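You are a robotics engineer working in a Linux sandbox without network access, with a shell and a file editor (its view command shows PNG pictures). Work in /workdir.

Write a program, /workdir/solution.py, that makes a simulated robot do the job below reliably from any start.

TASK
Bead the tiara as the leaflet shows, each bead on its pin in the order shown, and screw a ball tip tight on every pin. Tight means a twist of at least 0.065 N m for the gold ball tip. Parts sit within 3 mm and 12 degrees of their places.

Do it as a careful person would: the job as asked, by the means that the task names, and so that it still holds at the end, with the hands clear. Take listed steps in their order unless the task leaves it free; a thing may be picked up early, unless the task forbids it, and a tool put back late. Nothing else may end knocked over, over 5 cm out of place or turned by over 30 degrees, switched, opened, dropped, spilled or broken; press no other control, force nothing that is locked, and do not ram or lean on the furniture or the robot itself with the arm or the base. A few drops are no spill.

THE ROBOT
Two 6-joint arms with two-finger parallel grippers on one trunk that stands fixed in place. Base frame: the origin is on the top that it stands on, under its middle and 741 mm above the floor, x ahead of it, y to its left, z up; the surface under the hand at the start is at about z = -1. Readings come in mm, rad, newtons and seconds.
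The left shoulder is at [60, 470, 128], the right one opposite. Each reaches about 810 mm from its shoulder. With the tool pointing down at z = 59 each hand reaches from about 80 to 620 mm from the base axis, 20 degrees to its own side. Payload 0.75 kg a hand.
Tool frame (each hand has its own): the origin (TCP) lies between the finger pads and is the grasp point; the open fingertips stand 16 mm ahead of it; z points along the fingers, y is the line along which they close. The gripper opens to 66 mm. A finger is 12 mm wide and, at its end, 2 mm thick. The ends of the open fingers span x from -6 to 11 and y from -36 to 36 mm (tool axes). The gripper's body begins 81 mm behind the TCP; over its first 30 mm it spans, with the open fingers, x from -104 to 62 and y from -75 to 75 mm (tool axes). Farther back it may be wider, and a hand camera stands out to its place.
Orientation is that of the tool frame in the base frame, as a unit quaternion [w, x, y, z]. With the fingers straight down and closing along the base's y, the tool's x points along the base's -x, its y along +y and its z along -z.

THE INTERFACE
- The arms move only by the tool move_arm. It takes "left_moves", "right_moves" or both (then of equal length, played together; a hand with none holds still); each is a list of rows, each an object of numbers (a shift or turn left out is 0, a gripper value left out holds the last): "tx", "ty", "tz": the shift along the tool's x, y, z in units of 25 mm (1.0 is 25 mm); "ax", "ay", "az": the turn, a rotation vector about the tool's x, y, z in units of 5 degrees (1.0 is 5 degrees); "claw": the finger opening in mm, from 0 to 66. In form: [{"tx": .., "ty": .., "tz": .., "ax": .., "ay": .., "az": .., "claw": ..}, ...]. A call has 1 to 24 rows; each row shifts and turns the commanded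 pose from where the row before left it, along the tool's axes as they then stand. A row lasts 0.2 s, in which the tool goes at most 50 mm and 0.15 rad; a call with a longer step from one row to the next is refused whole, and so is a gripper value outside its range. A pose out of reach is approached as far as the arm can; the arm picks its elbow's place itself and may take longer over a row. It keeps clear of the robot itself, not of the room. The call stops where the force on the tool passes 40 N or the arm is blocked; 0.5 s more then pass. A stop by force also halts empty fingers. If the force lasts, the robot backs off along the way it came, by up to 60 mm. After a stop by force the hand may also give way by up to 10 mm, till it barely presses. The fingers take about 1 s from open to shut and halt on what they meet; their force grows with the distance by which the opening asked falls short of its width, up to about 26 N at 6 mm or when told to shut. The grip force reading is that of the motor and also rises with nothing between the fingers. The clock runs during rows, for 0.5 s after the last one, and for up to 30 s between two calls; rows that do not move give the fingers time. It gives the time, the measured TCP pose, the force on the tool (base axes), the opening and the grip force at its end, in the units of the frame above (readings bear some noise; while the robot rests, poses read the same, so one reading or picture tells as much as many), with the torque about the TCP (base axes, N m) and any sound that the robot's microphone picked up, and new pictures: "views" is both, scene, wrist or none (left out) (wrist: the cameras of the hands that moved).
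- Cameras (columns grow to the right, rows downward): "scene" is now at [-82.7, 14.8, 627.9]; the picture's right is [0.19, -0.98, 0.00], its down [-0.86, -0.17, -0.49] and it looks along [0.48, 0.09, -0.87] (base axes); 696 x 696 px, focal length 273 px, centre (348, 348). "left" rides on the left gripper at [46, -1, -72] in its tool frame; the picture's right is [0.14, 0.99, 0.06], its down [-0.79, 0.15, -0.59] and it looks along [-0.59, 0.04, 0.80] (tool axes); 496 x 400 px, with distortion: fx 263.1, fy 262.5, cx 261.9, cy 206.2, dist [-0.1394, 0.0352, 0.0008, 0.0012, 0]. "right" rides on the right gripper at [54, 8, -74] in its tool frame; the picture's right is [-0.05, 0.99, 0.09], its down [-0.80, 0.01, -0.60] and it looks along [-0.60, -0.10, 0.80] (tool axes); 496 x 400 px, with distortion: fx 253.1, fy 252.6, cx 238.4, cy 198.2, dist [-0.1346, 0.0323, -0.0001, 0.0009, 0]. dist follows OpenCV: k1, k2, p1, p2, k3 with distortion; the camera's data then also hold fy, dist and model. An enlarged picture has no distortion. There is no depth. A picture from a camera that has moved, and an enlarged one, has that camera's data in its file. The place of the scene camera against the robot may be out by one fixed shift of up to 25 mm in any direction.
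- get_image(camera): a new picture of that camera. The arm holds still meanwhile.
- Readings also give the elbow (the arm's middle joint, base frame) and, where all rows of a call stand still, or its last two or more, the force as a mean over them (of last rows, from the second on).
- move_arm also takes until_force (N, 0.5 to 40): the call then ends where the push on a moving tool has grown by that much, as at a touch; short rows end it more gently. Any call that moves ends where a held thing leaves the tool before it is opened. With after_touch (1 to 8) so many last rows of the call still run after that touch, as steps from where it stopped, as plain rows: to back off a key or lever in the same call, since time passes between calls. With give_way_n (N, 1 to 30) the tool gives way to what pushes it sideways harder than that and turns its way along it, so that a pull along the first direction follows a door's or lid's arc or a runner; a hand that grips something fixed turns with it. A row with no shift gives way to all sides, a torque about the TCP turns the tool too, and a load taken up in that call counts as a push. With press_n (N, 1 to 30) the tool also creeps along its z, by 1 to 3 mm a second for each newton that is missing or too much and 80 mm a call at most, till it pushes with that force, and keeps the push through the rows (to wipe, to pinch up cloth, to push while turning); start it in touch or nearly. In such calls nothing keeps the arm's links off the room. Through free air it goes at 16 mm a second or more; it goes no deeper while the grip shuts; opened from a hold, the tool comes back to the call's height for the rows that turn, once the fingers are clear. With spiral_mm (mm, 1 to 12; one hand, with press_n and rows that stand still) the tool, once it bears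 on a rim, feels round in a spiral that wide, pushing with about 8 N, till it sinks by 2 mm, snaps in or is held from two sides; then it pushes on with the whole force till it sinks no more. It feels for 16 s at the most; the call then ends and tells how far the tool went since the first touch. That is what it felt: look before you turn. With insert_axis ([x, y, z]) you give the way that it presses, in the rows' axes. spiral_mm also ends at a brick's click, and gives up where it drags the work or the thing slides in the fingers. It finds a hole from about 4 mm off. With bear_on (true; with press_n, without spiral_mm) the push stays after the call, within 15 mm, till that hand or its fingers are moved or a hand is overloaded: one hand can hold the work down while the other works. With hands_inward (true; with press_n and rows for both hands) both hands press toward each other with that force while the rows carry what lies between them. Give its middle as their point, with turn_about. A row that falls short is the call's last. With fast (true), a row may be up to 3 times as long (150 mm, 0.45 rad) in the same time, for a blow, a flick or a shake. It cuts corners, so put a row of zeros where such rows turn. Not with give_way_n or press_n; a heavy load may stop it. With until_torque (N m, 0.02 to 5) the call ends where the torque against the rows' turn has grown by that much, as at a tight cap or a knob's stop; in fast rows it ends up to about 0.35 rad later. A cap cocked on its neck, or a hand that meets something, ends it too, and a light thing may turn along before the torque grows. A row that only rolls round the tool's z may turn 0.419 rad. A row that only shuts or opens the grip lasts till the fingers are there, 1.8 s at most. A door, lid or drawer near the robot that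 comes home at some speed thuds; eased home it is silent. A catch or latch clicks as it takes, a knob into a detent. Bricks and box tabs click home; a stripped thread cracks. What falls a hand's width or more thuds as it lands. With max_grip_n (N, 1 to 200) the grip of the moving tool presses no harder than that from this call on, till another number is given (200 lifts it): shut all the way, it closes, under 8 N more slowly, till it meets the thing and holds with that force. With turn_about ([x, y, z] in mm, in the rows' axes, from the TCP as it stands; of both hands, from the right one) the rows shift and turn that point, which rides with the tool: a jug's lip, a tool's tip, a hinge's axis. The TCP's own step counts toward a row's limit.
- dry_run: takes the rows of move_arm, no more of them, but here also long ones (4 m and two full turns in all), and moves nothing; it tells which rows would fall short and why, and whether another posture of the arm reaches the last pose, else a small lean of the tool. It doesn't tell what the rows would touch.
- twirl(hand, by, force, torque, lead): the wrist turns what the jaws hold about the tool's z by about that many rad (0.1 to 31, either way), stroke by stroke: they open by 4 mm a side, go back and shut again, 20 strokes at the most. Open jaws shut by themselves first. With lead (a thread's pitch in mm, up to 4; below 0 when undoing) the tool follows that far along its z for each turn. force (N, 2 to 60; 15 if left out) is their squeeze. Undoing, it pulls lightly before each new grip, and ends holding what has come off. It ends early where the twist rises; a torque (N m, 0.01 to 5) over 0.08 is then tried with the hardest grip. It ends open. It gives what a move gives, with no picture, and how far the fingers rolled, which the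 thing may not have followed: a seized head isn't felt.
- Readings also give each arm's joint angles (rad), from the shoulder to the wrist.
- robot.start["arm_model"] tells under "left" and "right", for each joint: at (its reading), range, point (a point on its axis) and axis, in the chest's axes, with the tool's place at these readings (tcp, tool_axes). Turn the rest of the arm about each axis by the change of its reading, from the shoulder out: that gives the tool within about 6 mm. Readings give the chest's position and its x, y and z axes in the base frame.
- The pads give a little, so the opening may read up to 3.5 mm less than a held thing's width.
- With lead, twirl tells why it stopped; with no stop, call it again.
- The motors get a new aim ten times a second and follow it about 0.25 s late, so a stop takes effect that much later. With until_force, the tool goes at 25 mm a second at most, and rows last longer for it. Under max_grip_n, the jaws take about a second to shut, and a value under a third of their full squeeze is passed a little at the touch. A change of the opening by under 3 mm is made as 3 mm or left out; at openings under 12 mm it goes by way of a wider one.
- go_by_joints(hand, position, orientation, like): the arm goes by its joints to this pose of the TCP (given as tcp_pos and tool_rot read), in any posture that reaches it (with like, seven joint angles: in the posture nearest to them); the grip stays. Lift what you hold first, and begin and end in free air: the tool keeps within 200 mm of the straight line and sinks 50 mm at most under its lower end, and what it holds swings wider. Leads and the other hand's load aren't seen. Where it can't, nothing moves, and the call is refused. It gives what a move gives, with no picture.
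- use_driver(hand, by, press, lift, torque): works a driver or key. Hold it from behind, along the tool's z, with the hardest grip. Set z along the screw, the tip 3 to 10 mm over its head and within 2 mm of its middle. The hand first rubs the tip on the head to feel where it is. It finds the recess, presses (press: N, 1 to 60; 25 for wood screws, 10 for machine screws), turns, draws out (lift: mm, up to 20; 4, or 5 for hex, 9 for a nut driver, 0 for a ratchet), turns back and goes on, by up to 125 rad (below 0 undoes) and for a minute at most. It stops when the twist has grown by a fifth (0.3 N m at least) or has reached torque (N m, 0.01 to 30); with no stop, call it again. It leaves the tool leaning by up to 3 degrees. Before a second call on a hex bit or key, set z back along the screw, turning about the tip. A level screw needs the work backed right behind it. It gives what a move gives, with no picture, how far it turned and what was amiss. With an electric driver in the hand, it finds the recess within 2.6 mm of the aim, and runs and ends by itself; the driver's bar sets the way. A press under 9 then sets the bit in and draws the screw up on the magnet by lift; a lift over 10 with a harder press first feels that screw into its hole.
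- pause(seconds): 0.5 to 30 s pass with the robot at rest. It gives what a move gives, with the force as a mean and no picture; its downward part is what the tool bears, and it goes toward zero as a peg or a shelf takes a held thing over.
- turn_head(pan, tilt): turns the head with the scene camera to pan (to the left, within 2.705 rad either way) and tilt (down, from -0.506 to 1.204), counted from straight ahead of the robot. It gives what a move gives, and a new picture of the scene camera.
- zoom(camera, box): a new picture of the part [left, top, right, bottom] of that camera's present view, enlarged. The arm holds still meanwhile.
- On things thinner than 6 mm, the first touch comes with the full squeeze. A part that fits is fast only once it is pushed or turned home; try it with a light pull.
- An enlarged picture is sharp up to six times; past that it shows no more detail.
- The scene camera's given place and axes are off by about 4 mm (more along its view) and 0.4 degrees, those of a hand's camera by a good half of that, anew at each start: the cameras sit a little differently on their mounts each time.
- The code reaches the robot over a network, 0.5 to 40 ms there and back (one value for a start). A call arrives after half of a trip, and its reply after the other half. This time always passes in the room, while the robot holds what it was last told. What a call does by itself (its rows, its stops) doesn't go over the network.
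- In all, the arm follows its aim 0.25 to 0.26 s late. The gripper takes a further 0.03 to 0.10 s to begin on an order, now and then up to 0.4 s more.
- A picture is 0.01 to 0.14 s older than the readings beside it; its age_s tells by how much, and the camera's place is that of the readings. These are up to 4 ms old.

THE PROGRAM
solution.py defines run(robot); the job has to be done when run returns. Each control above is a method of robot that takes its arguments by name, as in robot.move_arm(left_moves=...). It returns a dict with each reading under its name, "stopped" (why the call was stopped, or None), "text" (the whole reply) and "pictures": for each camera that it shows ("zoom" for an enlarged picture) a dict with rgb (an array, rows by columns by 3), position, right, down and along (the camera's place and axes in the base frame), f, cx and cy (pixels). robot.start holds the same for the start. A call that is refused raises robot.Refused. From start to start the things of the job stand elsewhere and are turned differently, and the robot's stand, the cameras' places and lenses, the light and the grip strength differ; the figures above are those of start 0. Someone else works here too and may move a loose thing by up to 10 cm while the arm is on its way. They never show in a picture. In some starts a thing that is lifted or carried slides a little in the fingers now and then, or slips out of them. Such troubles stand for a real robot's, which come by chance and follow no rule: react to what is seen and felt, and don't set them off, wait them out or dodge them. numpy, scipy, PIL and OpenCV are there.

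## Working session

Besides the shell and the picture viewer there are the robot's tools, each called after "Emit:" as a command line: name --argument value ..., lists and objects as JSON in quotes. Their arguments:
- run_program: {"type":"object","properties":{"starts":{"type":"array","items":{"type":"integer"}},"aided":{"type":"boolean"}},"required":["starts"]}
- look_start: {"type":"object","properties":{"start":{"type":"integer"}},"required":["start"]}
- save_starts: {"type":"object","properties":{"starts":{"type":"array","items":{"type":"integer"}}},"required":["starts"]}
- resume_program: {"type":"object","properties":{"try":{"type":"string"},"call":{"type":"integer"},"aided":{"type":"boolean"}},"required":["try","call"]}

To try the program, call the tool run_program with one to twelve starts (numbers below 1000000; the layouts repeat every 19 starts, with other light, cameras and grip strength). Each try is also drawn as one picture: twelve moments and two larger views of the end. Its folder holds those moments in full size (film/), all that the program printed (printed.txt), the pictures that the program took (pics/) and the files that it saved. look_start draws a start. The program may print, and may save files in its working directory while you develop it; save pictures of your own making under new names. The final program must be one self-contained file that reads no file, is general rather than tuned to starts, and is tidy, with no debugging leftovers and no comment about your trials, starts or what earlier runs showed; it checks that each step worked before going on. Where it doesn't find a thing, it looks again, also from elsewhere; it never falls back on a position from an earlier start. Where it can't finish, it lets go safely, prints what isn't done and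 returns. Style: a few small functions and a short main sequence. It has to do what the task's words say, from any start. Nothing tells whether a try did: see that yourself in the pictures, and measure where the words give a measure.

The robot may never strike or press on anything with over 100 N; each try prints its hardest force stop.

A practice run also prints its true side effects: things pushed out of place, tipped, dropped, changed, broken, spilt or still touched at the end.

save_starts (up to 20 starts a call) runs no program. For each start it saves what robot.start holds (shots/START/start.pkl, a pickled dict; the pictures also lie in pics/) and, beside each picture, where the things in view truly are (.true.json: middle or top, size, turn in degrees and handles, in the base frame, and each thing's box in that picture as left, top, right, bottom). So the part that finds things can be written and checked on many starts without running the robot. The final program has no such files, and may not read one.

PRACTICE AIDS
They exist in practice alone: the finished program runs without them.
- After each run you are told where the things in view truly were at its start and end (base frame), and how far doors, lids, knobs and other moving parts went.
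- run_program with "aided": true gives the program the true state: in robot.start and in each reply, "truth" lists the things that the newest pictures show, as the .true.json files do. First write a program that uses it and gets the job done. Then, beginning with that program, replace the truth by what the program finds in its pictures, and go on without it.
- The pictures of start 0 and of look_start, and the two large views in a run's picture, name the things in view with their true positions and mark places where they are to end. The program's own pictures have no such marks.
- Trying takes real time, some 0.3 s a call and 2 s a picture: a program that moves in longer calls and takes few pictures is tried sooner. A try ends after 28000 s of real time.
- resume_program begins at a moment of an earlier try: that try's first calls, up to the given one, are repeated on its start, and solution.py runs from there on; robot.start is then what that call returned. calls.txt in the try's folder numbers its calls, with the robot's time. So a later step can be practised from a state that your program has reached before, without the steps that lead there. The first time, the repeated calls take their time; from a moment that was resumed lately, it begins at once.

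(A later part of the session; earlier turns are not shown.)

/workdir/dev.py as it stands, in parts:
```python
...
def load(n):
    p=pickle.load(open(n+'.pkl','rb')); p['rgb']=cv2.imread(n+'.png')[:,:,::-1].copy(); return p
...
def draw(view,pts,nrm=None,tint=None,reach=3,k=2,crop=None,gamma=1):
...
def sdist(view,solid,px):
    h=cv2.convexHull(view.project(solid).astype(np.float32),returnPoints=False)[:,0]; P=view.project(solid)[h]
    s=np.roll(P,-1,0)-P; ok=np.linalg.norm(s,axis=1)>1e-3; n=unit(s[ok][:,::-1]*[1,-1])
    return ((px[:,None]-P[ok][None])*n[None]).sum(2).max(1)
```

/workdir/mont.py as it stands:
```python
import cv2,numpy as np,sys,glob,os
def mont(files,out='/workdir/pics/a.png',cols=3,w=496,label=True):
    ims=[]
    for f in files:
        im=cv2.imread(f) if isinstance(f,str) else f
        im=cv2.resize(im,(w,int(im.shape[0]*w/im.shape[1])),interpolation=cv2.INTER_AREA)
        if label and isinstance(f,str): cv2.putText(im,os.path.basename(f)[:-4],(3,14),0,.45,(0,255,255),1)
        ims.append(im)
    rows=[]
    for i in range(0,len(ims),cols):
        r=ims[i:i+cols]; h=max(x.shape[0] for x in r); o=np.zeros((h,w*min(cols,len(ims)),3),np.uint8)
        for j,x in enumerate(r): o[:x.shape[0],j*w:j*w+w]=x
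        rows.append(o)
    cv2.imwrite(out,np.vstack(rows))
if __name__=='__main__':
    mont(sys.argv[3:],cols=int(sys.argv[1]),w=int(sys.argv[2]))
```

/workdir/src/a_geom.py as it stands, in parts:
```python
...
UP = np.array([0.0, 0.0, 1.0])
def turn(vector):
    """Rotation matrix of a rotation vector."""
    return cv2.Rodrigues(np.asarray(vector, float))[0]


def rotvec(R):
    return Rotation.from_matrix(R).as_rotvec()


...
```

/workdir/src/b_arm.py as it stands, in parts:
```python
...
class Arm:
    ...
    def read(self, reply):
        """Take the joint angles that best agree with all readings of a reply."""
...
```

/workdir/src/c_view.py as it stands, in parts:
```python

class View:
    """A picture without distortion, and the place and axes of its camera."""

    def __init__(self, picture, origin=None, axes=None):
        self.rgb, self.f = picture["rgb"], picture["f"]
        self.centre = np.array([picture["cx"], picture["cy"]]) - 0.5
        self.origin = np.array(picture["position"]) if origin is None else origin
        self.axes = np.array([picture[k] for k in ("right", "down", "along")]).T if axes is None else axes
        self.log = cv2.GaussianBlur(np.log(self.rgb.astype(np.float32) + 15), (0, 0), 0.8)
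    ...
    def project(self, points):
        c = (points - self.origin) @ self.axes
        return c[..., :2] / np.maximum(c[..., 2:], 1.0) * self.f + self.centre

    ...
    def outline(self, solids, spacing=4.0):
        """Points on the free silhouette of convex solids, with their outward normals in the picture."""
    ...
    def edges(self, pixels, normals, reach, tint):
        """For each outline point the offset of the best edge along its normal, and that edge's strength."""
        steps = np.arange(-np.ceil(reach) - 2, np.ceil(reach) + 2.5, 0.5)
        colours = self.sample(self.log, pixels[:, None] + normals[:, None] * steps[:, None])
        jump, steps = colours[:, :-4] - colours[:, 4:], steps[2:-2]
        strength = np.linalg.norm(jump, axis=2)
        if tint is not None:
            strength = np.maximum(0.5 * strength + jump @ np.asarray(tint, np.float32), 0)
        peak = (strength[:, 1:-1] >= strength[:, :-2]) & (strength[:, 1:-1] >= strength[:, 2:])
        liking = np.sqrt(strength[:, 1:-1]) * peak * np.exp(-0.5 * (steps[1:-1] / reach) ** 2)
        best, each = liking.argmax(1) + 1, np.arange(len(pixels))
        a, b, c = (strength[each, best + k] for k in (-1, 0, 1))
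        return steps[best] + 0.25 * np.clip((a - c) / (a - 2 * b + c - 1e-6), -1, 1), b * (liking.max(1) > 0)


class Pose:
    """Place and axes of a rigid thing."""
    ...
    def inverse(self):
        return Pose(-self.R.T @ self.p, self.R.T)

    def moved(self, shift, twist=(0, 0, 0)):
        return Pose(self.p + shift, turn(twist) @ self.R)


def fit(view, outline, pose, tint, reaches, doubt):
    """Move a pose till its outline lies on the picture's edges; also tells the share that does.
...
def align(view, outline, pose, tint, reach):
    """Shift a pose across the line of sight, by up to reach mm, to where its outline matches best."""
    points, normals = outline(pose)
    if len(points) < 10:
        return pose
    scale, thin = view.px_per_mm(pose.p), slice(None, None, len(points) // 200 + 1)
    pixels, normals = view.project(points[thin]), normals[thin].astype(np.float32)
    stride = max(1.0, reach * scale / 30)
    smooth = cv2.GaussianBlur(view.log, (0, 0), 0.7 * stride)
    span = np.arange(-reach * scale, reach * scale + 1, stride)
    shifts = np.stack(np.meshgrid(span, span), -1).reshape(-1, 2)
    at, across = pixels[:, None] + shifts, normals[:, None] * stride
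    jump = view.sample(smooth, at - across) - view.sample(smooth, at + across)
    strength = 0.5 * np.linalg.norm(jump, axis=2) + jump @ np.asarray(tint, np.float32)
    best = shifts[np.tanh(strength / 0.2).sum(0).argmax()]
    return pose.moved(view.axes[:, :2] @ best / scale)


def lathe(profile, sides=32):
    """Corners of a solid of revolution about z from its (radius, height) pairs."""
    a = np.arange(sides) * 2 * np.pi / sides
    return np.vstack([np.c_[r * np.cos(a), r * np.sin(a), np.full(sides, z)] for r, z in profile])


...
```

View /workdir/pics/a.png

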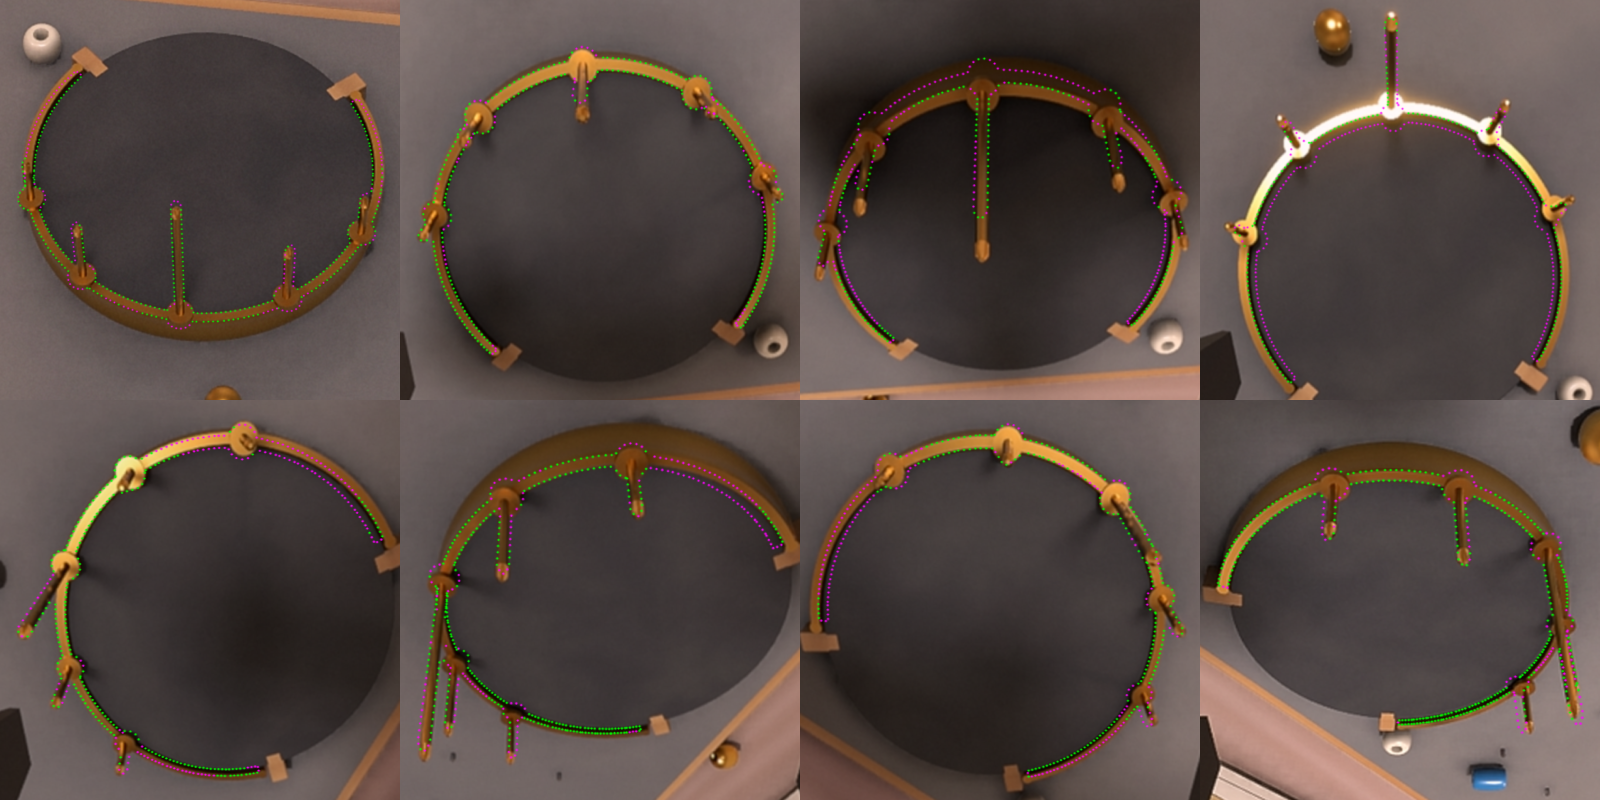

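```bash
cd /workdir; python3 - <<'E'
s=open('src/c_view.py').read()
s=s.replace('''        strength = np.linalg.norm(jump, axis=2)
        if tint is not None:
            strength = np.maximum(0.5 * strength + jump @ np.asarray(tint, np.float32), 0)
''','''        strength = np.maximum(contrast(jump, tint), 0)
''')
s=s.replace('''    strength = 0.5 * np.linalg.norm(jump, axis=2) + jump @ np.asarray(tint, np.float32)
    best = shifts[np.tanh(strength / 0.2).sum(0).argmax()]''','''    best = shifts[np.tanh(contrast(jump, tint) / 0.25).sum(0).argmax()]''')
s=s.replace('''class View:''','''def contrast(jump, tint):
    """How well a jump in log colour suits a thing's edge: weights for red, green, blue and for any change."""
    return jump @ np.array(tint[:3], np.float32) + tint[3] * np.sqrt((jump * jump).sum(-1))


class View:''')
open('src/c_view.py','w').write(s)
E
cat > cal_tiara.py <<'E'
from dev import *
x0=dict(R=66,t=3.3,H=17,rc=4.6,hc=17.5,rp=1.65,h0=91.5,h1=53,h2=43,a1=35,a2=70,cone=2.5,rt=.6,Rb=67.7)
def solids(m,eye):
    out=[]
    for a,h in((0,m['h0']),(m['a1'],m['h1']),(-m['a1'],m['h1']),(m['a2'],m['h2']),(-m['a2'],m['h2'])):
        c=np.array([-np.cos(np.radians(a)),np.sin(np.radians(a)),0])*m['R']
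        out+=[lathe([(m['rc'],m['hc']),(m['rc'],m['hc']-1)],24)+c, lathe([(m['rp'],m['hc']),(m['rp'],h-m['cone']),(m['rt'],h)],16)+c]
    A=np.radians(np.linspace(-120,120,41))
    for a,b in zip(A,A[1:]):
        n=np.array([-np.cos((a+b)/2),np.sin((a+b)/2),0]); f=(eye@n)>67
        out.append(np.array([[-np.cos(t)*r,np.sin(t)*r,z] for t in(a,b) for r,z in[(m['R']-m['t']/2,m['H']),(m['R']+m['t']/2,m['H']),(m['Rb'],0) if f else (m['R'],m['H'])]]))
    return out
GOLD=(.6,.3,-.9,.15)
def olf(v,m,s):
    return lambda P:v.outline([P(x*s) for x in solids(m,P.inverse()(v.origin)/s)])
if __name__=='__main__':
    items=[('runs/008_start1/'+n,.961,[309,102,1.5],6) for n in ['scene6','leftT0','leftT1','leftT2','leftT3','leftT4','leftT5','rightT4']]+[('runs/005_start2/'+n,1.01,[239,8,11],-7) for n in ['right0','right2','right3','right4','right5','right7']]
    V=[View(load(i[0])) for i in items]; m=dict(x0); Ps=[]
    for v,i in zip(V,items):
        P=Pose(i[2],turn(UP*np.radians(i[3]))); ol=olf(v,m,i[1])
        P=align(v,ol,P,GOLD,25); P,sh=fit(v,ol,P,GOLD,[8,8,6,4,4,3,2],(20,.1)); Ps.append(P)
    free=['t','H','rc','hc','rp','h0','h1','h2','a1','a2','cone','Rb']
    for it,reach in enumerate([5,4,4,3,3,2,2,2]):
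        A=np.diag([1/1.5**2]*len(free)); b=np.zeros(len(free)); st=[]
        for k,(v,i) in enumerate(zip(V,items)):
            s=i[1]; Ps[k],sh=fit(v,olf(v,m,s),Ps[k],GOLD,[reach,reach],(20,.1)); P=Ps[k]; eye=P.inverse()(v.origin)/s
            pts,nr=olf(v,m,s)(P); miss,stg=v.edges(v.project(pts),nr,reach,GOLD); u=v.project(pts)
            def sd(mm,PP): return np.min([sdist(v,PP(x*s),u) for x in solids(mm,eye)],axis=0)
            d0=sd(m,P); Jm=np.array([-(sd({**m,n:m[n]+.02},P)-d0)/.02 for n in free]).T
            E=np.eye(6); Jp=np.array([-(sd(m,P.moved(e[:3]*.02,e[3:]*2e-4))-d0)/.02 for e in E]).T
            w=(stg>.08)/(1+(miss/(reach/2.5))**2)**2; 
            Hpp=Jp.T@(Jp*w[:,None])+1e-6*np.eye(6); Hmp=Jm.T@(Jp*w[:,None]); K=Hmp@np.linalg.inv(Hpp)
            A+=Jm.T@(Jm*w[:,None])-K@Hmp.T; b+=Jm.T@(w*miss)-K@(Jp.T@(w*miss)); st.append(sh)
        dx=np.linalg.solve(A,b)
        for n,d in zip(free,dx): m[n]+=d
        print({k:round(float(x),2) for k,x in m.items()},np.round(np.mean(st),2))
    ims=[]
    for v,i,P in zip(V,items,Ps):
        print(i[0],P.p,np.degrees(rotvec(P.R))); ims.append(draw(v,*olf(v,m,i[1])(P),GOLD,crop=1.1))
    mont(ims[:3]+ims[4:6]+ims[11:12],cols=3,w=530)
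E
time python3 cal_tiara.py
```

```text
{'R': 66.0, 't': 3.74, 'H': 15.41, 'rc': 4.7, 'hc': 17.14, 'rp': 1.52, 'h0': 89.72, 'h1': 51.96, 'h2': 42.09, 'a1': 34.68, 'a2': 69.32, 'cone': 2.33, 'rt': 0.6, 'Rb': 67.74} 0.47
{'R': 66.0, 't': 4.09, 'H': 14.56, 'rc': 4.81, 'hc': 17.15, 'rp': 1.46, 'h0': 88.86, 'h1': 51.38, 'h2': 41.55, 'a1': 34.43, 'a2': 68.79, 'cone': 1.98, 'rt': 0.6, 'Rb': 67.77} 0.57
{'R': 66.0, 't': 4.32, 'H': 14.1, 'rc': 4.89, 'hc': 17.26, 'rp': 1.41, 'h0': 88.32, 'h1': 50.98, 'h2': 41.05, 'a1': 34.26, 'a2': 68.44, 'cone': 1.37, 'rt': 0.6, 'Rb': 67.79} 0.65
{'R': 66.0, 't': 4.43, 'H': 13.85, 'rc': 4.9, 'hc': 17.26, 'rp': 1.39, 'h0': 88.06, 'h1': 50.7, 'h2': 40.64, 'a1': 34.19, 'a2': 68.31, 'cone': 0.97, 'rt': 0.6, 'Rb': 67.82} 0.69
{'R': 66.0, 't': 4.46, 'H': 13.73, 'rc': 4.9, 'hc': 17.25, 'rp': 1.38, 'h0': 87.84, 'h1': 50.47, 'h2': 40.34, 'a1': 34.17, 'a2': 68.24, 'cone': 0.77, 'rt': 0.6, 'Rb': 67.83} 0.7
{'R': 66.0, 't': 4.48, 'H': 13.66, 'rc': 4.89, 'hc': 17.2, 'rp': 1.38, 'h0': 87.86, 'h1': 50.4, 'h2': 40.34, 'a1': 34.16, 'a2': 68.22, 'cone': 0.85, 'rt': 0.6, 'Rb': 67.84} 0.7
{'R': 66.0, 't': 4.49, 'H': 13.63, 'rc': 4.89, 'hc': 17.19, 'rp': 1.38, 'h0': 87.87, 'h1': 50.36, 'h2': 40.31, 'a1': 34.15, 'a2': 68.19, 'cone': 0.85, 'rt': 0.6, 'Rb': 67.84} 0.7
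{'R': 66.0, 't': 4.49, 'H': 13.63, 'rc': 4.88, 'hc': 17.18, 'rp': 1.38, 'h0': 87.85, 'h1': 50.34, 'h2': 40.33, 'a1': 34.15, 'a2': 68.18, 'cone': 0.87, 'rt': 0.6, 'Rb': 67.83} 0.7
runs/008_start1/scene6 [304.69 115.02  20.22] [-0.07 -0.39  6.17]
runs/008_start1/leftT0 [296.74  98.66   9.95] [-1.95  2.37  7.54]
runs/008_start1/leftT1 [293.67 107.72   0.73] [-0.78  4.32  8.15]
runs/008_start1/leftT2 [306.26  94.66  18.27] [-2.91  2.53  7.18]
runs/008_start1/leftT3 [300.07 100.69  11.54] [-2.06  3.33  7.65]
runs/008_start1/leftT4 [305.7  108.12  10.14] [-1.79  2.97  8.67]
runs/008_start1/leftT5 [297.79  94.89   9.81] [-1.99  3.18  7.42]
runs/008_start1/rightT4 [312.63 100.59   3.84] [-0.23  0.48  4.32]
runs/005_start2/right0 [241.56   6.82  21.84] [-1.24  0.87 -3.66]
runs/005_start2/right2 [242.55   5.08  19.1 ] [-3.62  1.8  -5.1 ]
runs/005_start2/right3 [244.06   8.01  24.42] [ 0.94  0.53 -3.18]
runs/005_start2/right4 [246.23   8.87  16.8 ] [ 4.11  2.94 -4.21]
runs/005_start2/right5 [240.18   4.78  20.97] [-1.07  1.24 -3.77]
runs/005_start2/right7 [239.73   5.25  17.89] [ 0.59  2.84 -4.13]
real	0m19.467s
user	0m19.457s
sys	0m0.284s
```

View /workdir/pics/a.png

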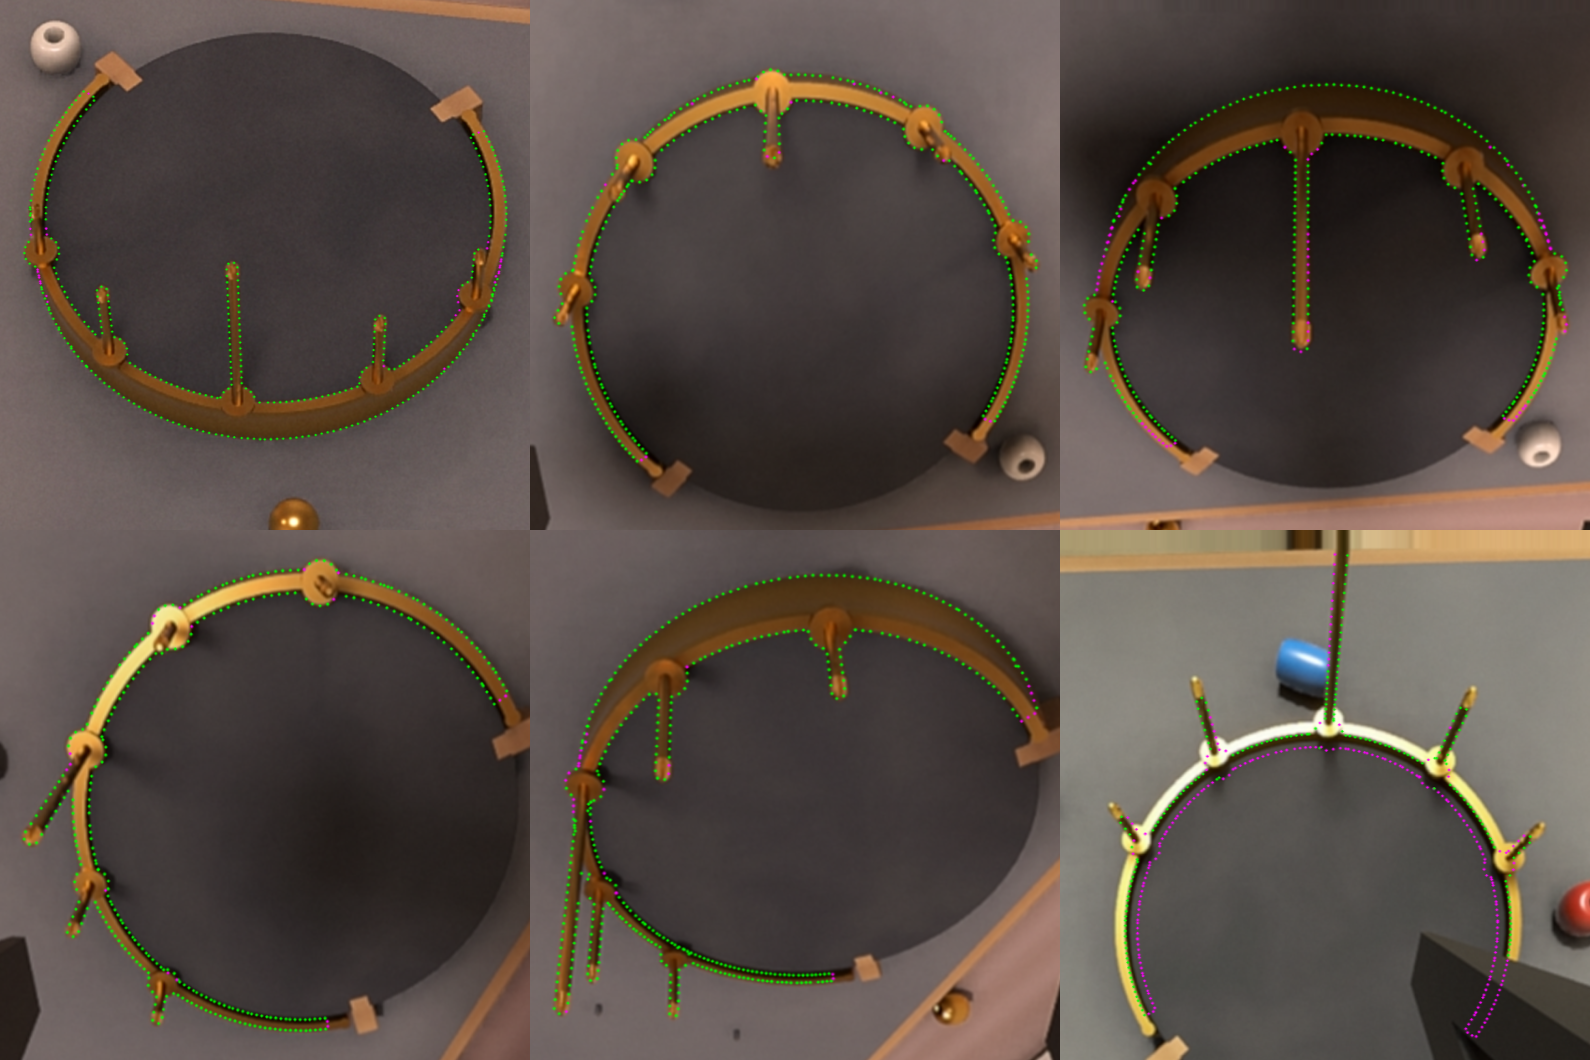

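```bash
cd /workdir && ls && cat src/a_geom.py src/b_arm.py
```

```text
an2.py
an4.py
an5.py
cal_tiara.py
dev.py
e1.py
e2.py
e3.py
e4.py
e5.py
e6.py
e7.py
e8.py
mont.py
pics
runs
shots
solution.py
src
start0
truths.txt
xl.py
xlib.py
import numpy as np
import cv2
from scipy.spatial.transform import Rotation

UP = np.array([0.0, 0.0, 1.0])


def turn(vector):
    """Rotation matrix of a rotation vector."""
    return cv2.Rodrigues(np.asarray(vector, float))[0]


def rotvec(R):
    return Rotation.from_matrix(R).as_rotvec()


def unit(v):
    v = np.asarray(v, float)
    return v / (np.linalg.norm(v, axis=-1, keepdims=True) + 1e-12)


def pointing_down(yaw, tilt=0.0):
    """Tool axes, fingers down; a tilt (degrees) above 0 lifts the camera's side."""
    return turn(UP * np.radians(yaw)) @ np.diag([-1.0, 1.0, -1.0]) @ turn([0, np.radians(tilt), 0])


SIX = [0, 1, 3, 4, 5, 6]


class Chain:
    """Kinematics of one arm."""

    def __init__(self, start, side):
        model, chest = start["arm_model"][side], np.array([0, 0, start["chest position"][2]])
        self.at, self.limits = np.array(model["at"])[SIX], np.array(model["range"])[SIX]
        self.points, self.axes = np.array(model["point"])[SIX] + chest, unit(np.array(model["axis"])[SIX])
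        self.tcp = np.array(model["tcp"]) + chest
        self.tool = turn(rotvec(np.array(model["tool_axes"]).T))

    def forward(self, q):
        """TCP, tool axes and Jacobian."""
        R, shift, axes, points = np.eye(3), np.zeros(3), [], []
        for axis, point, angle in zip(self.axes, self.points, q - self.at):
            axes.append(R @ axis)
            points.append(R @ point + shift)
            R = R @ turn(axis * angle)
            shift = points[-1] - R @ point
        p, axes = R @ self.tcp + shift, np.array(axes)
        return p, R @ self.tool, np.vstack([np.cross(axes, p - np.array(points)).T, axes.T])

    def inverse(self, p, R):
        """Joint angles for a pose, or None where it lies out of easy reach."""
        wrist = p - R[:, 2] * np.linalg.norm(self.tcp - self.points[4]) - self.points[1]
        if not 230 < np.linalg.norm(wrist) < 594:
            return None
        home = self.points[4] - self.points[1]
        swing = (np.arctan2(wrist[1], wrist[0]) - np.arctan2(home[1], home[0])) * self.axes[0, 2]
        q = np.array([self.at[0] + swing, 0.2, 1.4, 0.0, 1.5, 0.0])
        between = self.forward(q)[1].T @ R
        q[5] = -np.arctan2(between[1, 0] - between[0, 1], between[0, 0] + between[1, 1]) * np.sign(-self.axes[5] @ self.tool[:, 2])
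        for _ in range(25):
            p0, R0, J = self.forward(q)
            step = np.linalg.solve(J, np.r_[p - p0, rotvec(R @ R0.T)])
            q += step * min(1, 0.4 / (abs(step).max() + 1e-12))
            if abs(step).max() < 1e-4:
                q[5] = (q[5] + np.pi) % (2 * np.pi) - np.pi
                inside = (q > self.limits[:, 0] + 0.07).all() and (q < self.limits[:, 1] - 0.07).all()
                return q if inside and q[4] > 0.4 and abs(q[3]) < 1.6 else None
        return None


class Arm:
    """One arm: moves along joint paths and allows for the joints' friction."""

    def __init__(self, robot, side):
        self.robot, self.side = robot, side
        self.chain = Chain(robot.start, side)
        self.read(robot.start)
        self.lag = np.zeros(6)
        self.lens = {k: v for k, v in robot.start["pictures"][side].items() if k != "rgb"}
        p, R, _ = self.chain.forward(self.q)
        self.eye = R.T @ (self.lens["position"] - p)
        self.eye_axes = turn(rotvec(R.T @ np.array([self.lens[k] for k in ("right", "down", "along")]).T))

    def read(self, reply):
        """Take the joint angles that best agree with all readings of a reply."""
        q = np.array(reply[self.side + "_joint angles"])[SIX]
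        p, R, J = self.chain.forward(q)
        read = Rotation.from_quat(np.roll(reply[self.side + "_tool_rot"], -1)).as_matrix()
        weight = np.array([1 / 0.15] * 3 + [1 / 0.001] * 3)
        miss = np.r_[reply[self.side + "_tcp_pos"] - p, rotvec(read @ R.T)] * weight
        self.q = q + np.linalg.lstsq(np.vstack([J * weight[:, None], np.eye(6) / 0.0006]), np.r_[miss, np.zeros(6)], rcond=None)[0]
        self.width, self.reply = reply[self.side + "_gripper_width"], reply

    def slack(self, q):
        """By how much the command has to lead each joint: its sag and its friction."""
        reach = np.linalg.norm((self.chain.forward(q)[0] - self.chain.points[0])[:2])
        return np.array([0, 15 - 0.062 * reach, 0, 0, 0, 0]) / 1e3, np.array([1.2, 2.5 + 0.023 * reach, 6.5, 3.5, 2.5, 2]) / 1e3

    def rows(self, a, b, speed):
        """Rows of move_arm that take the command from joint angles a to b."""
        for n in range(1, 200):
            poses = [self.chain.forward(a + (b - a) * i / n) for i in range(n + 1)]
            steps = np.array([np.r_[R.T @ (p1 - p) / 25, np.degrees(rotvec(R.T @ R1)) / 5]
                              for (p, R, _), (p1, R1, _) in zip(poses, poses[1:])])
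            if np.linalg.norm(steps[:, :3], axis=1).max() * 25 < speed * 0.2 and np.linalg.norm(steps[:, 3:], axis=1).max() < 1.6:
                break
        return [dict(zip(("tx", "ty", "tz", "ax", "ay", "az"), map(float, s))) for s in steps]

    def play(self, rows, **options):
        for i in range(0, len(rows), 24):
            self.read(self.robot.move_arm(**{self.side + "_moves": rows[i:i + 24]}, **options))
            if self.reply["stopped"]:
                break

    def follow(self, path, speed=200, rest=1, pressing=False, **options):
        """Move through a list of joint angles."""
        before = last = self.q
        aim, lag, rows = self.q + self.lag, self.lag, []
        for goal in path:
            sag, friction = self.slack(goal)
            way = np.where(abs(goal - last) > 8e-4, np.sign(goal - last), 0)
            lag = np.where(way != 0, sag + way * friction, lag)
            rows += self.rows(aim, goal + lag, speed)
            aim, before, last = goal + lag, last, goal
        self.play(rows + [{}] * rest, **options)
        self.lag = aim - self.q
        if not pressing:
            slid = (way != 0) & ((self.q - before) * way > 0.003)
            self.lag = np.where(slid, lag, np.clip(self.lag, sag - friction, sag + friction))
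```

```bash
cd /workdir && cat src/c_view.py xl.py dev.py mont.py
```

```text
def contrast(jump, tint):
    """How well a jump in log colour suits a thing's edge: weights for red, green, blue and for any change."""
    return jump @ np.array(tint[:3], np.float32) + tint[3] * np.sqrt((jump * jump).sum(-1))


class View:
    """A picture without distortion, and the place and axes of its camera."""

    def __init__(self, picture, origin=None, axes=None):
        self.rgb, self.f = picture["rgb"], picture["f"]
        self.centre = np.array([picture["cx"], picture["cy"]]) - 0.5
        self.origin = np.array(picture["position"]) if origin is None else origin
        self.axes = np.array([picture[k] for k in ("right", "down", "along")]).T if axes is None else axes
        self.log = cv2.GaussianBlur(np.log(self.rgb.astype(np.float32) + 15), (0, 0), 0.8)
        self.hidden = np.zeros(self.rgb.shape[:2], np.uint8)

    def project(self, points):
        c = (points - self.origin) @ self.axes
        return c[..., :2] / np.maximum(c[..., 2:], 1.0) * self.f + self.centre

    def ray(self, pixel):
        return unit(self.axes @ np.r_[(np.asarray(pixel) - self.centre) / self.f, 1.0])

    def px_per_mm(self, point):
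        return self.f / max((point - self.origin) @ self.axes[:, 2], 1.0)

    def sample(self, image, pixels):
        flat = pixels.astype(np.float32).reshape(len(pixels), -1, 2)
        out = cv2.remap(image, flat[..., 0], flat[..., 1], cv2.INTER_LINEAR, borderMode=cv2.BORDER_REPLICATE)
        return out.reshape(pixels.shape[:-1] + image.shape[2:])

    def shows(self, pixels, margin=2):
        return ((pixels > margin) & (pixels < np.array(self.rgb.shape[1::-1]) - 1 - margin)).all(-1)

    def cover(self, mask, points):
        """Paint a convex solid into a mask."""
        hull = cv2.convexHull(np.clip(self.project(points), -9000, 9000).astype(np.float32))
        cv2.fillConvexPoly(mask, np.round(hull * 8).astype(np.int32), 255, shift=3)

    def outline(self, solids, spacing=4.0):
        """Points on the free silhouette of convex solids, with their outward normals in the picture."""
        mask, points, normals = self.hidden.copy(), [], []
        for solid in solids:
            self.cover(mask, solid)
            pixels = self.project(solid)
            ring = cv2.convexHull(pixels.astype(np.float32), returnPoints=False)[:, 0]
            ring = np.r_[ring, ring[0]]
            sides = np.diff(pixels[ring], axis=0)
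            run = np.r_[0, np.cumsum(np.linalg.norm(sides, axis=1))]
            at = (np.arange(n := int(np.clip(run[-1] / spacing, 12, 160))) + 0.5) * run[-1] / n
            points.append(np.array([np.interp(at, run, solid[ring, k]) for k in range(3)]).T)
            normals.append(unit(sides[np.searchsorted(run, at) - 1][:, ::-1] * [1, -1]))
        points, normals = np.vstack(points), np.vstack(normals)
        pixels = self.project(points)
        free = self.shows(pixels) & (self.sample(mask, pixels + 2.5 * normals) == 0)
        return points[free], normals[free]

    def edges(self, pixels, normals, reach, tint):
        """For each outline point the offset of the best edge along its normal, and that edge's strength."""
        steps = np.arange(-np.ceil(reach) - 2, np.ceil(reach) + 2.5, 0.5)
        colours = self.sample(self.log, pixels[:, None] + normals[:, None] * steps[:, None])
        jump, steps = colours[:, :-4] - colours[:, 4:], steps[2:-2]
        strength = np.maximum(contrast(jump, tint), 0)
        peak = (strength[:, 1:-1] >= strength[:, :-2]) & (strength[:, 1:-1] >= strength[:, 2:])
        liking = np.sqrt(strength[:, 1:-1]) * peak * np.exp(-0.5 * (steps[1:-1] / reach) ** 2)
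        best, each = liking.argmax(1) + 1, np.arange(len(pixels))
        a, b, c = (strength[each, best + k] for k in (-1, 0, 1))
        return steps[best] + 0.25 * np.clip((a - c) / (a - 2 * b + c - 1e-6), -1, 1), b * (liking.max(1) > 0)


class Pose:
    """Place and axes of a rigid thing."""

    def __init__(self, p, R):
        self.p, self.R = np.array(p, float), R

    def __call__(self, points):
        return np.asarray(points, float) @ self.R.T + self.p

    def __mul__(self, other):
        return Pose(self(other.p), self.R @ other.R)

    def inverse(self):
        return Pose(-self.R.T @ self.p, self.R.T)

    def moved(self, shift, twist=(0, 0, 0)):
        return Pose(self.p + shift, turn(twist) @ self.R)


def fit(view, outline, pose, tint, reaches, doubt):
    """Move a pose till its outline lies on the picture's edges; also tells the share that does.

    outline(pose) gives points and normals, reaches the search widths in px, and
    doubt how far (mm, rad) the pose may be out.
    """
    total, stiffness, share = np.zeros(6), np.diag(np.repeat(1 / np.square(doubt), 3)), 0.0
    for reach in reaches:
        points, normals = outline(pose)
        if len(points) < 10:
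            return pose, 0.0
        miss, strength = view.edges(view.project(points), normals, reach, tint)
        c = (points - view.origin) @ view.axes
        slope = np.c_[normals, -(normals * c[:, :2]).sum(1) / c[:, 2]] * (view.f / c[:, 2:]) @ view.axes.T
        J, step = np.c_[slope, np.cross(points - pose.p, slope)], np.zeros(6)
        trust = strength ** 2 / (strength ** 2 + 0.06 ** 2)
        for width in (reach, reach / 2, reach / 3):
            weight = trust / (1 + ((miss - J @ step) / width) ** 2) ** 2 / (2 + reach) ** 2
            step = np.linalg.solve(J.T @ (J * weight[:, None]) + stiffness, J.T @ (weight * miss) - stiffness @ total)
        pose, total = pose.moved(step[:3], step[3:]), total + step
        share = np.mean(trust * np.exp(-0.5 * ((miss - J @ step) / 0.8) ** 2))
    return pose, share


def align(view, outline, pose, tint, reach):
    """Shift a pose across the line of sight, by up to reach mm, to where its outline matches best."""
    points, normals = outline(pose)
    if len(points) < 10:
        return pose
    scale, thin = view.px_per_mm(pose.p), slice(None, None, len(points) // 200 + 1)
    pixels, normals = view.project(points[thin]), normals[thin].astype(np.float32)
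    stride = max(1.0, reach * scale / 30)
    smooth = cv2.GaussianBlur(view.log, (0, 0), 0.7 * stride)
    span = np.arange(-reach * scale, reach * scale + 1, stride)
    shifts = np.stack(np.meshgrid(span, span), -1).reshape(-1, 2)
    at, across = pixels[:, None] + shifts, normals[:, None] * stride
    jump = view.sample(smooth, at - across) - view.sample(smooth, at + across)
    best = shifts[np.tanh(contrast(jump, tint) / 0.25).sum(0).argmax()]
    return pose.moved(view.axes[:, :2] @ best / scale)


def lathe(profile, sides=32):
    """Corners of a solid of revolution about z from its (radius, height) pairs."""
    a = np.arange(sides) * 2 * np.pi / sides
    return np.vstack([np.c_[r * np.cos(a), r * np.sin(a), np.full(sides, z)] for r, z in profile])


def standing(axis):
    """Axes whose z is the given direction."""
    z = unit(axis)
    x = unit(np.cross([0, 1, 0] if abs(z[1]) < 0.8 else [1, 0, 0], z))
    return np.array([x, np.cross(z, x), z]).T

import pickle,time
np.set_printoptions(precision=2, suppress=True, linewidth=160)
def proj(pic,P):
    c=(np.atleast_2d(P)-pic['position'])@np.array([pic['right'],pic['down'],pic['along']]).T
    u=c[:,:2]/c[:,2:]
    if 'dist' in pic:
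        r2=(u**2).sum(1,keepdims=True); k=pic['dist']; u=u*(1+k[0]*r2+k[1]*r2**2)
    return u*[pic['f'],pic.get('fy',pic['f'])]+[pic['cx'],pic['cy']]
def save(name,pic,**k):
    pic=dict(pic); pic.update(k)
    cv2.imwrite(name+'.png',pic['rgb'][:,:,::-1]); del pic['rgb']; pickle.dump(pic,open(name+'.pkl','wb'))
def hz(A,P,z,tool=False):
    p,R,_=A.chain.forward(A.q)
    if tool: P=p+R@np.array(P,float)
    base=dict(A.lens); C=R@A.eye_axes
    base.update(position=p+R@A.eye,right=C[:,0],down=C[:,1],along=C[:,2])
    u=proj(base,P)[0]; w,h=248/z,200/z
    u=np.clip(u,[w,h],[496-w,400-h])
    pic=A.robot.zoom(camera=A.side,box=[float(x) for x in (u[0]-w,u[1]-h,u[0]+w,u[1]+h)])['pictures']['zoom']
    pic.update(q=A.q.copy(),side=A.side,width=A.width); return pic
def sz(robot,P,z):
    u=proj(robot.start['pictures']['scene'],np.array(P,float))[0]; w=348/z; u=np.clip(u,w,696-w)
    return robot.zoom(camera='scene',box=[float(x) for x in (u[0]-w,u[1]-w,u[0]+w,u[1]+w)])['pictures']['zoom']
def view_pose(A,P,R,dist,ang):
    d=np.array([-np.sin(np.radians(ang)),0,np.cos(np.radians(ang))])
    return np.array(P)-R@(A.eye+dist*d)
def high(A,p,R,z=175):
    for h in np.arange(max(z,p[2]),p[2]-1,-10):
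        q=A.chain.inverse(np.array([p[0],p[1],h]),R)
        if q is not None: return q
def hop(A,p,R,z=175):
    p=np.array(p,float); q=A.chain.inverse(p,R)
    if q is None: return False
    p0,R0,_=A.chain.forward(A.q); a,b=high(A,p0,R0,z),high(A,p,R,z)
    A.follow([x for x in (a,b,q) if x is not None]); return True
def park(A): hop(A,[320,A.chain.points[0][1]*.98,230],pointing_down(0))
import glob,os,sys,pickle,time
for f in sorted(glob.glob('/workdir/src/*.py')): exec(compile(open(f).read(),f,'exec'))
exec(open('/workdir/xl.py').read())
from mont import mont
def load(n):
    p=pickle.load(open(n+'.pkl','rb')); p['rgb']=cv2.imread(n+'.png')[:,:,::-1].copy(); return p
class FakeRobot:
    def __init__(s,path): s.start=pickle.load(open(path,'rb'))
def draw(view,pts,nrm=None,tint=None,reach=3,k=2,crop=None,gamma=1):
    im=cv2.resize(view.rgb[:,:,::-1],None,fx=k,fy=k,interpolation=cv2.INTER_CUBIC)
    im=(255*(im/255.)**gamma).astype(np.uint8)
    u=view.project(pts)
    col=[(0,255,0)]*len(u)
    if nrm is not None and len(u):
        m,s=view.edges(u,nrm,reach,tint); col=[(0,255,0) if abs(a)<1 and b>.05 else (255,0,255) for a,b in zip(m,s)]
    for p,c in zip(u,col): cv2.circle(im,tuple(int(round(x*16)) for x in (p+.5)*k-.5),16,c,-1,cv2.LINE_AA,4)
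    if crop is not None and len(u):
        c=((u.max(0)+u.min(0))/2*k); h=(u.max(0)-u.min(0)).max()*k*crop/2
        im=cv2.getRectSubPix(im,(int(2*h),int(2*h)),(float(c[0]),float(c[1])))
    return im
from scipy.optimize import least_squares
def sdist(view,solid,px):
    h=cv2.convexHull(view.project(solid).astype(np.float32),returnPoints=False)[:,0]; P=view.project(solid)[h]
    s=np.roll(P,-1,0)-P; ok=np.linalg.norm(s,axis=1)>1e-3; n=unit(s[ok][:,::-1]*[1,-1])
    return ((px[:,None]-P[ok][None])*n[None]).sum(2).max(1)
import cv2,numpy as np,sys,glob,os
def mont(files,out='/workdir/pics/a.png',cols=3,w=496,label=True):
    ims=[]
    for f in files:
        im=cv2.imread(f) if isinstance(f,str) else f
        im=cv2.resize(im,(w,int(im.shape[0]*w/im.shape[1])),interpolation=cv2.INTER_AREA)
        if label and isinstance(f,str): cv2.putText(im,os.path.basename(f)[:-4],(3,14),0,.45,(0,255,255),1)
        ims.append(im)
    rows=[]
    for i in range(0,len(ims),cols):
        r=ims[i:i+cols]; h=max(x.shape[0] for x in r); o=np.zeros((h,w*min(cols,len(ims)),3),np.uint8)
        for j,x in enumerate(r): o[:x.shape[0],j*w:j*w+w]=x
        rows.append(o)
    cv2.imwrite(out,np.vstack(rows))
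if __name__=='__main__':
    mont(sys.argv[3:],cols=int(sys.argv[1]),w=int(sys.argv[2]))
```

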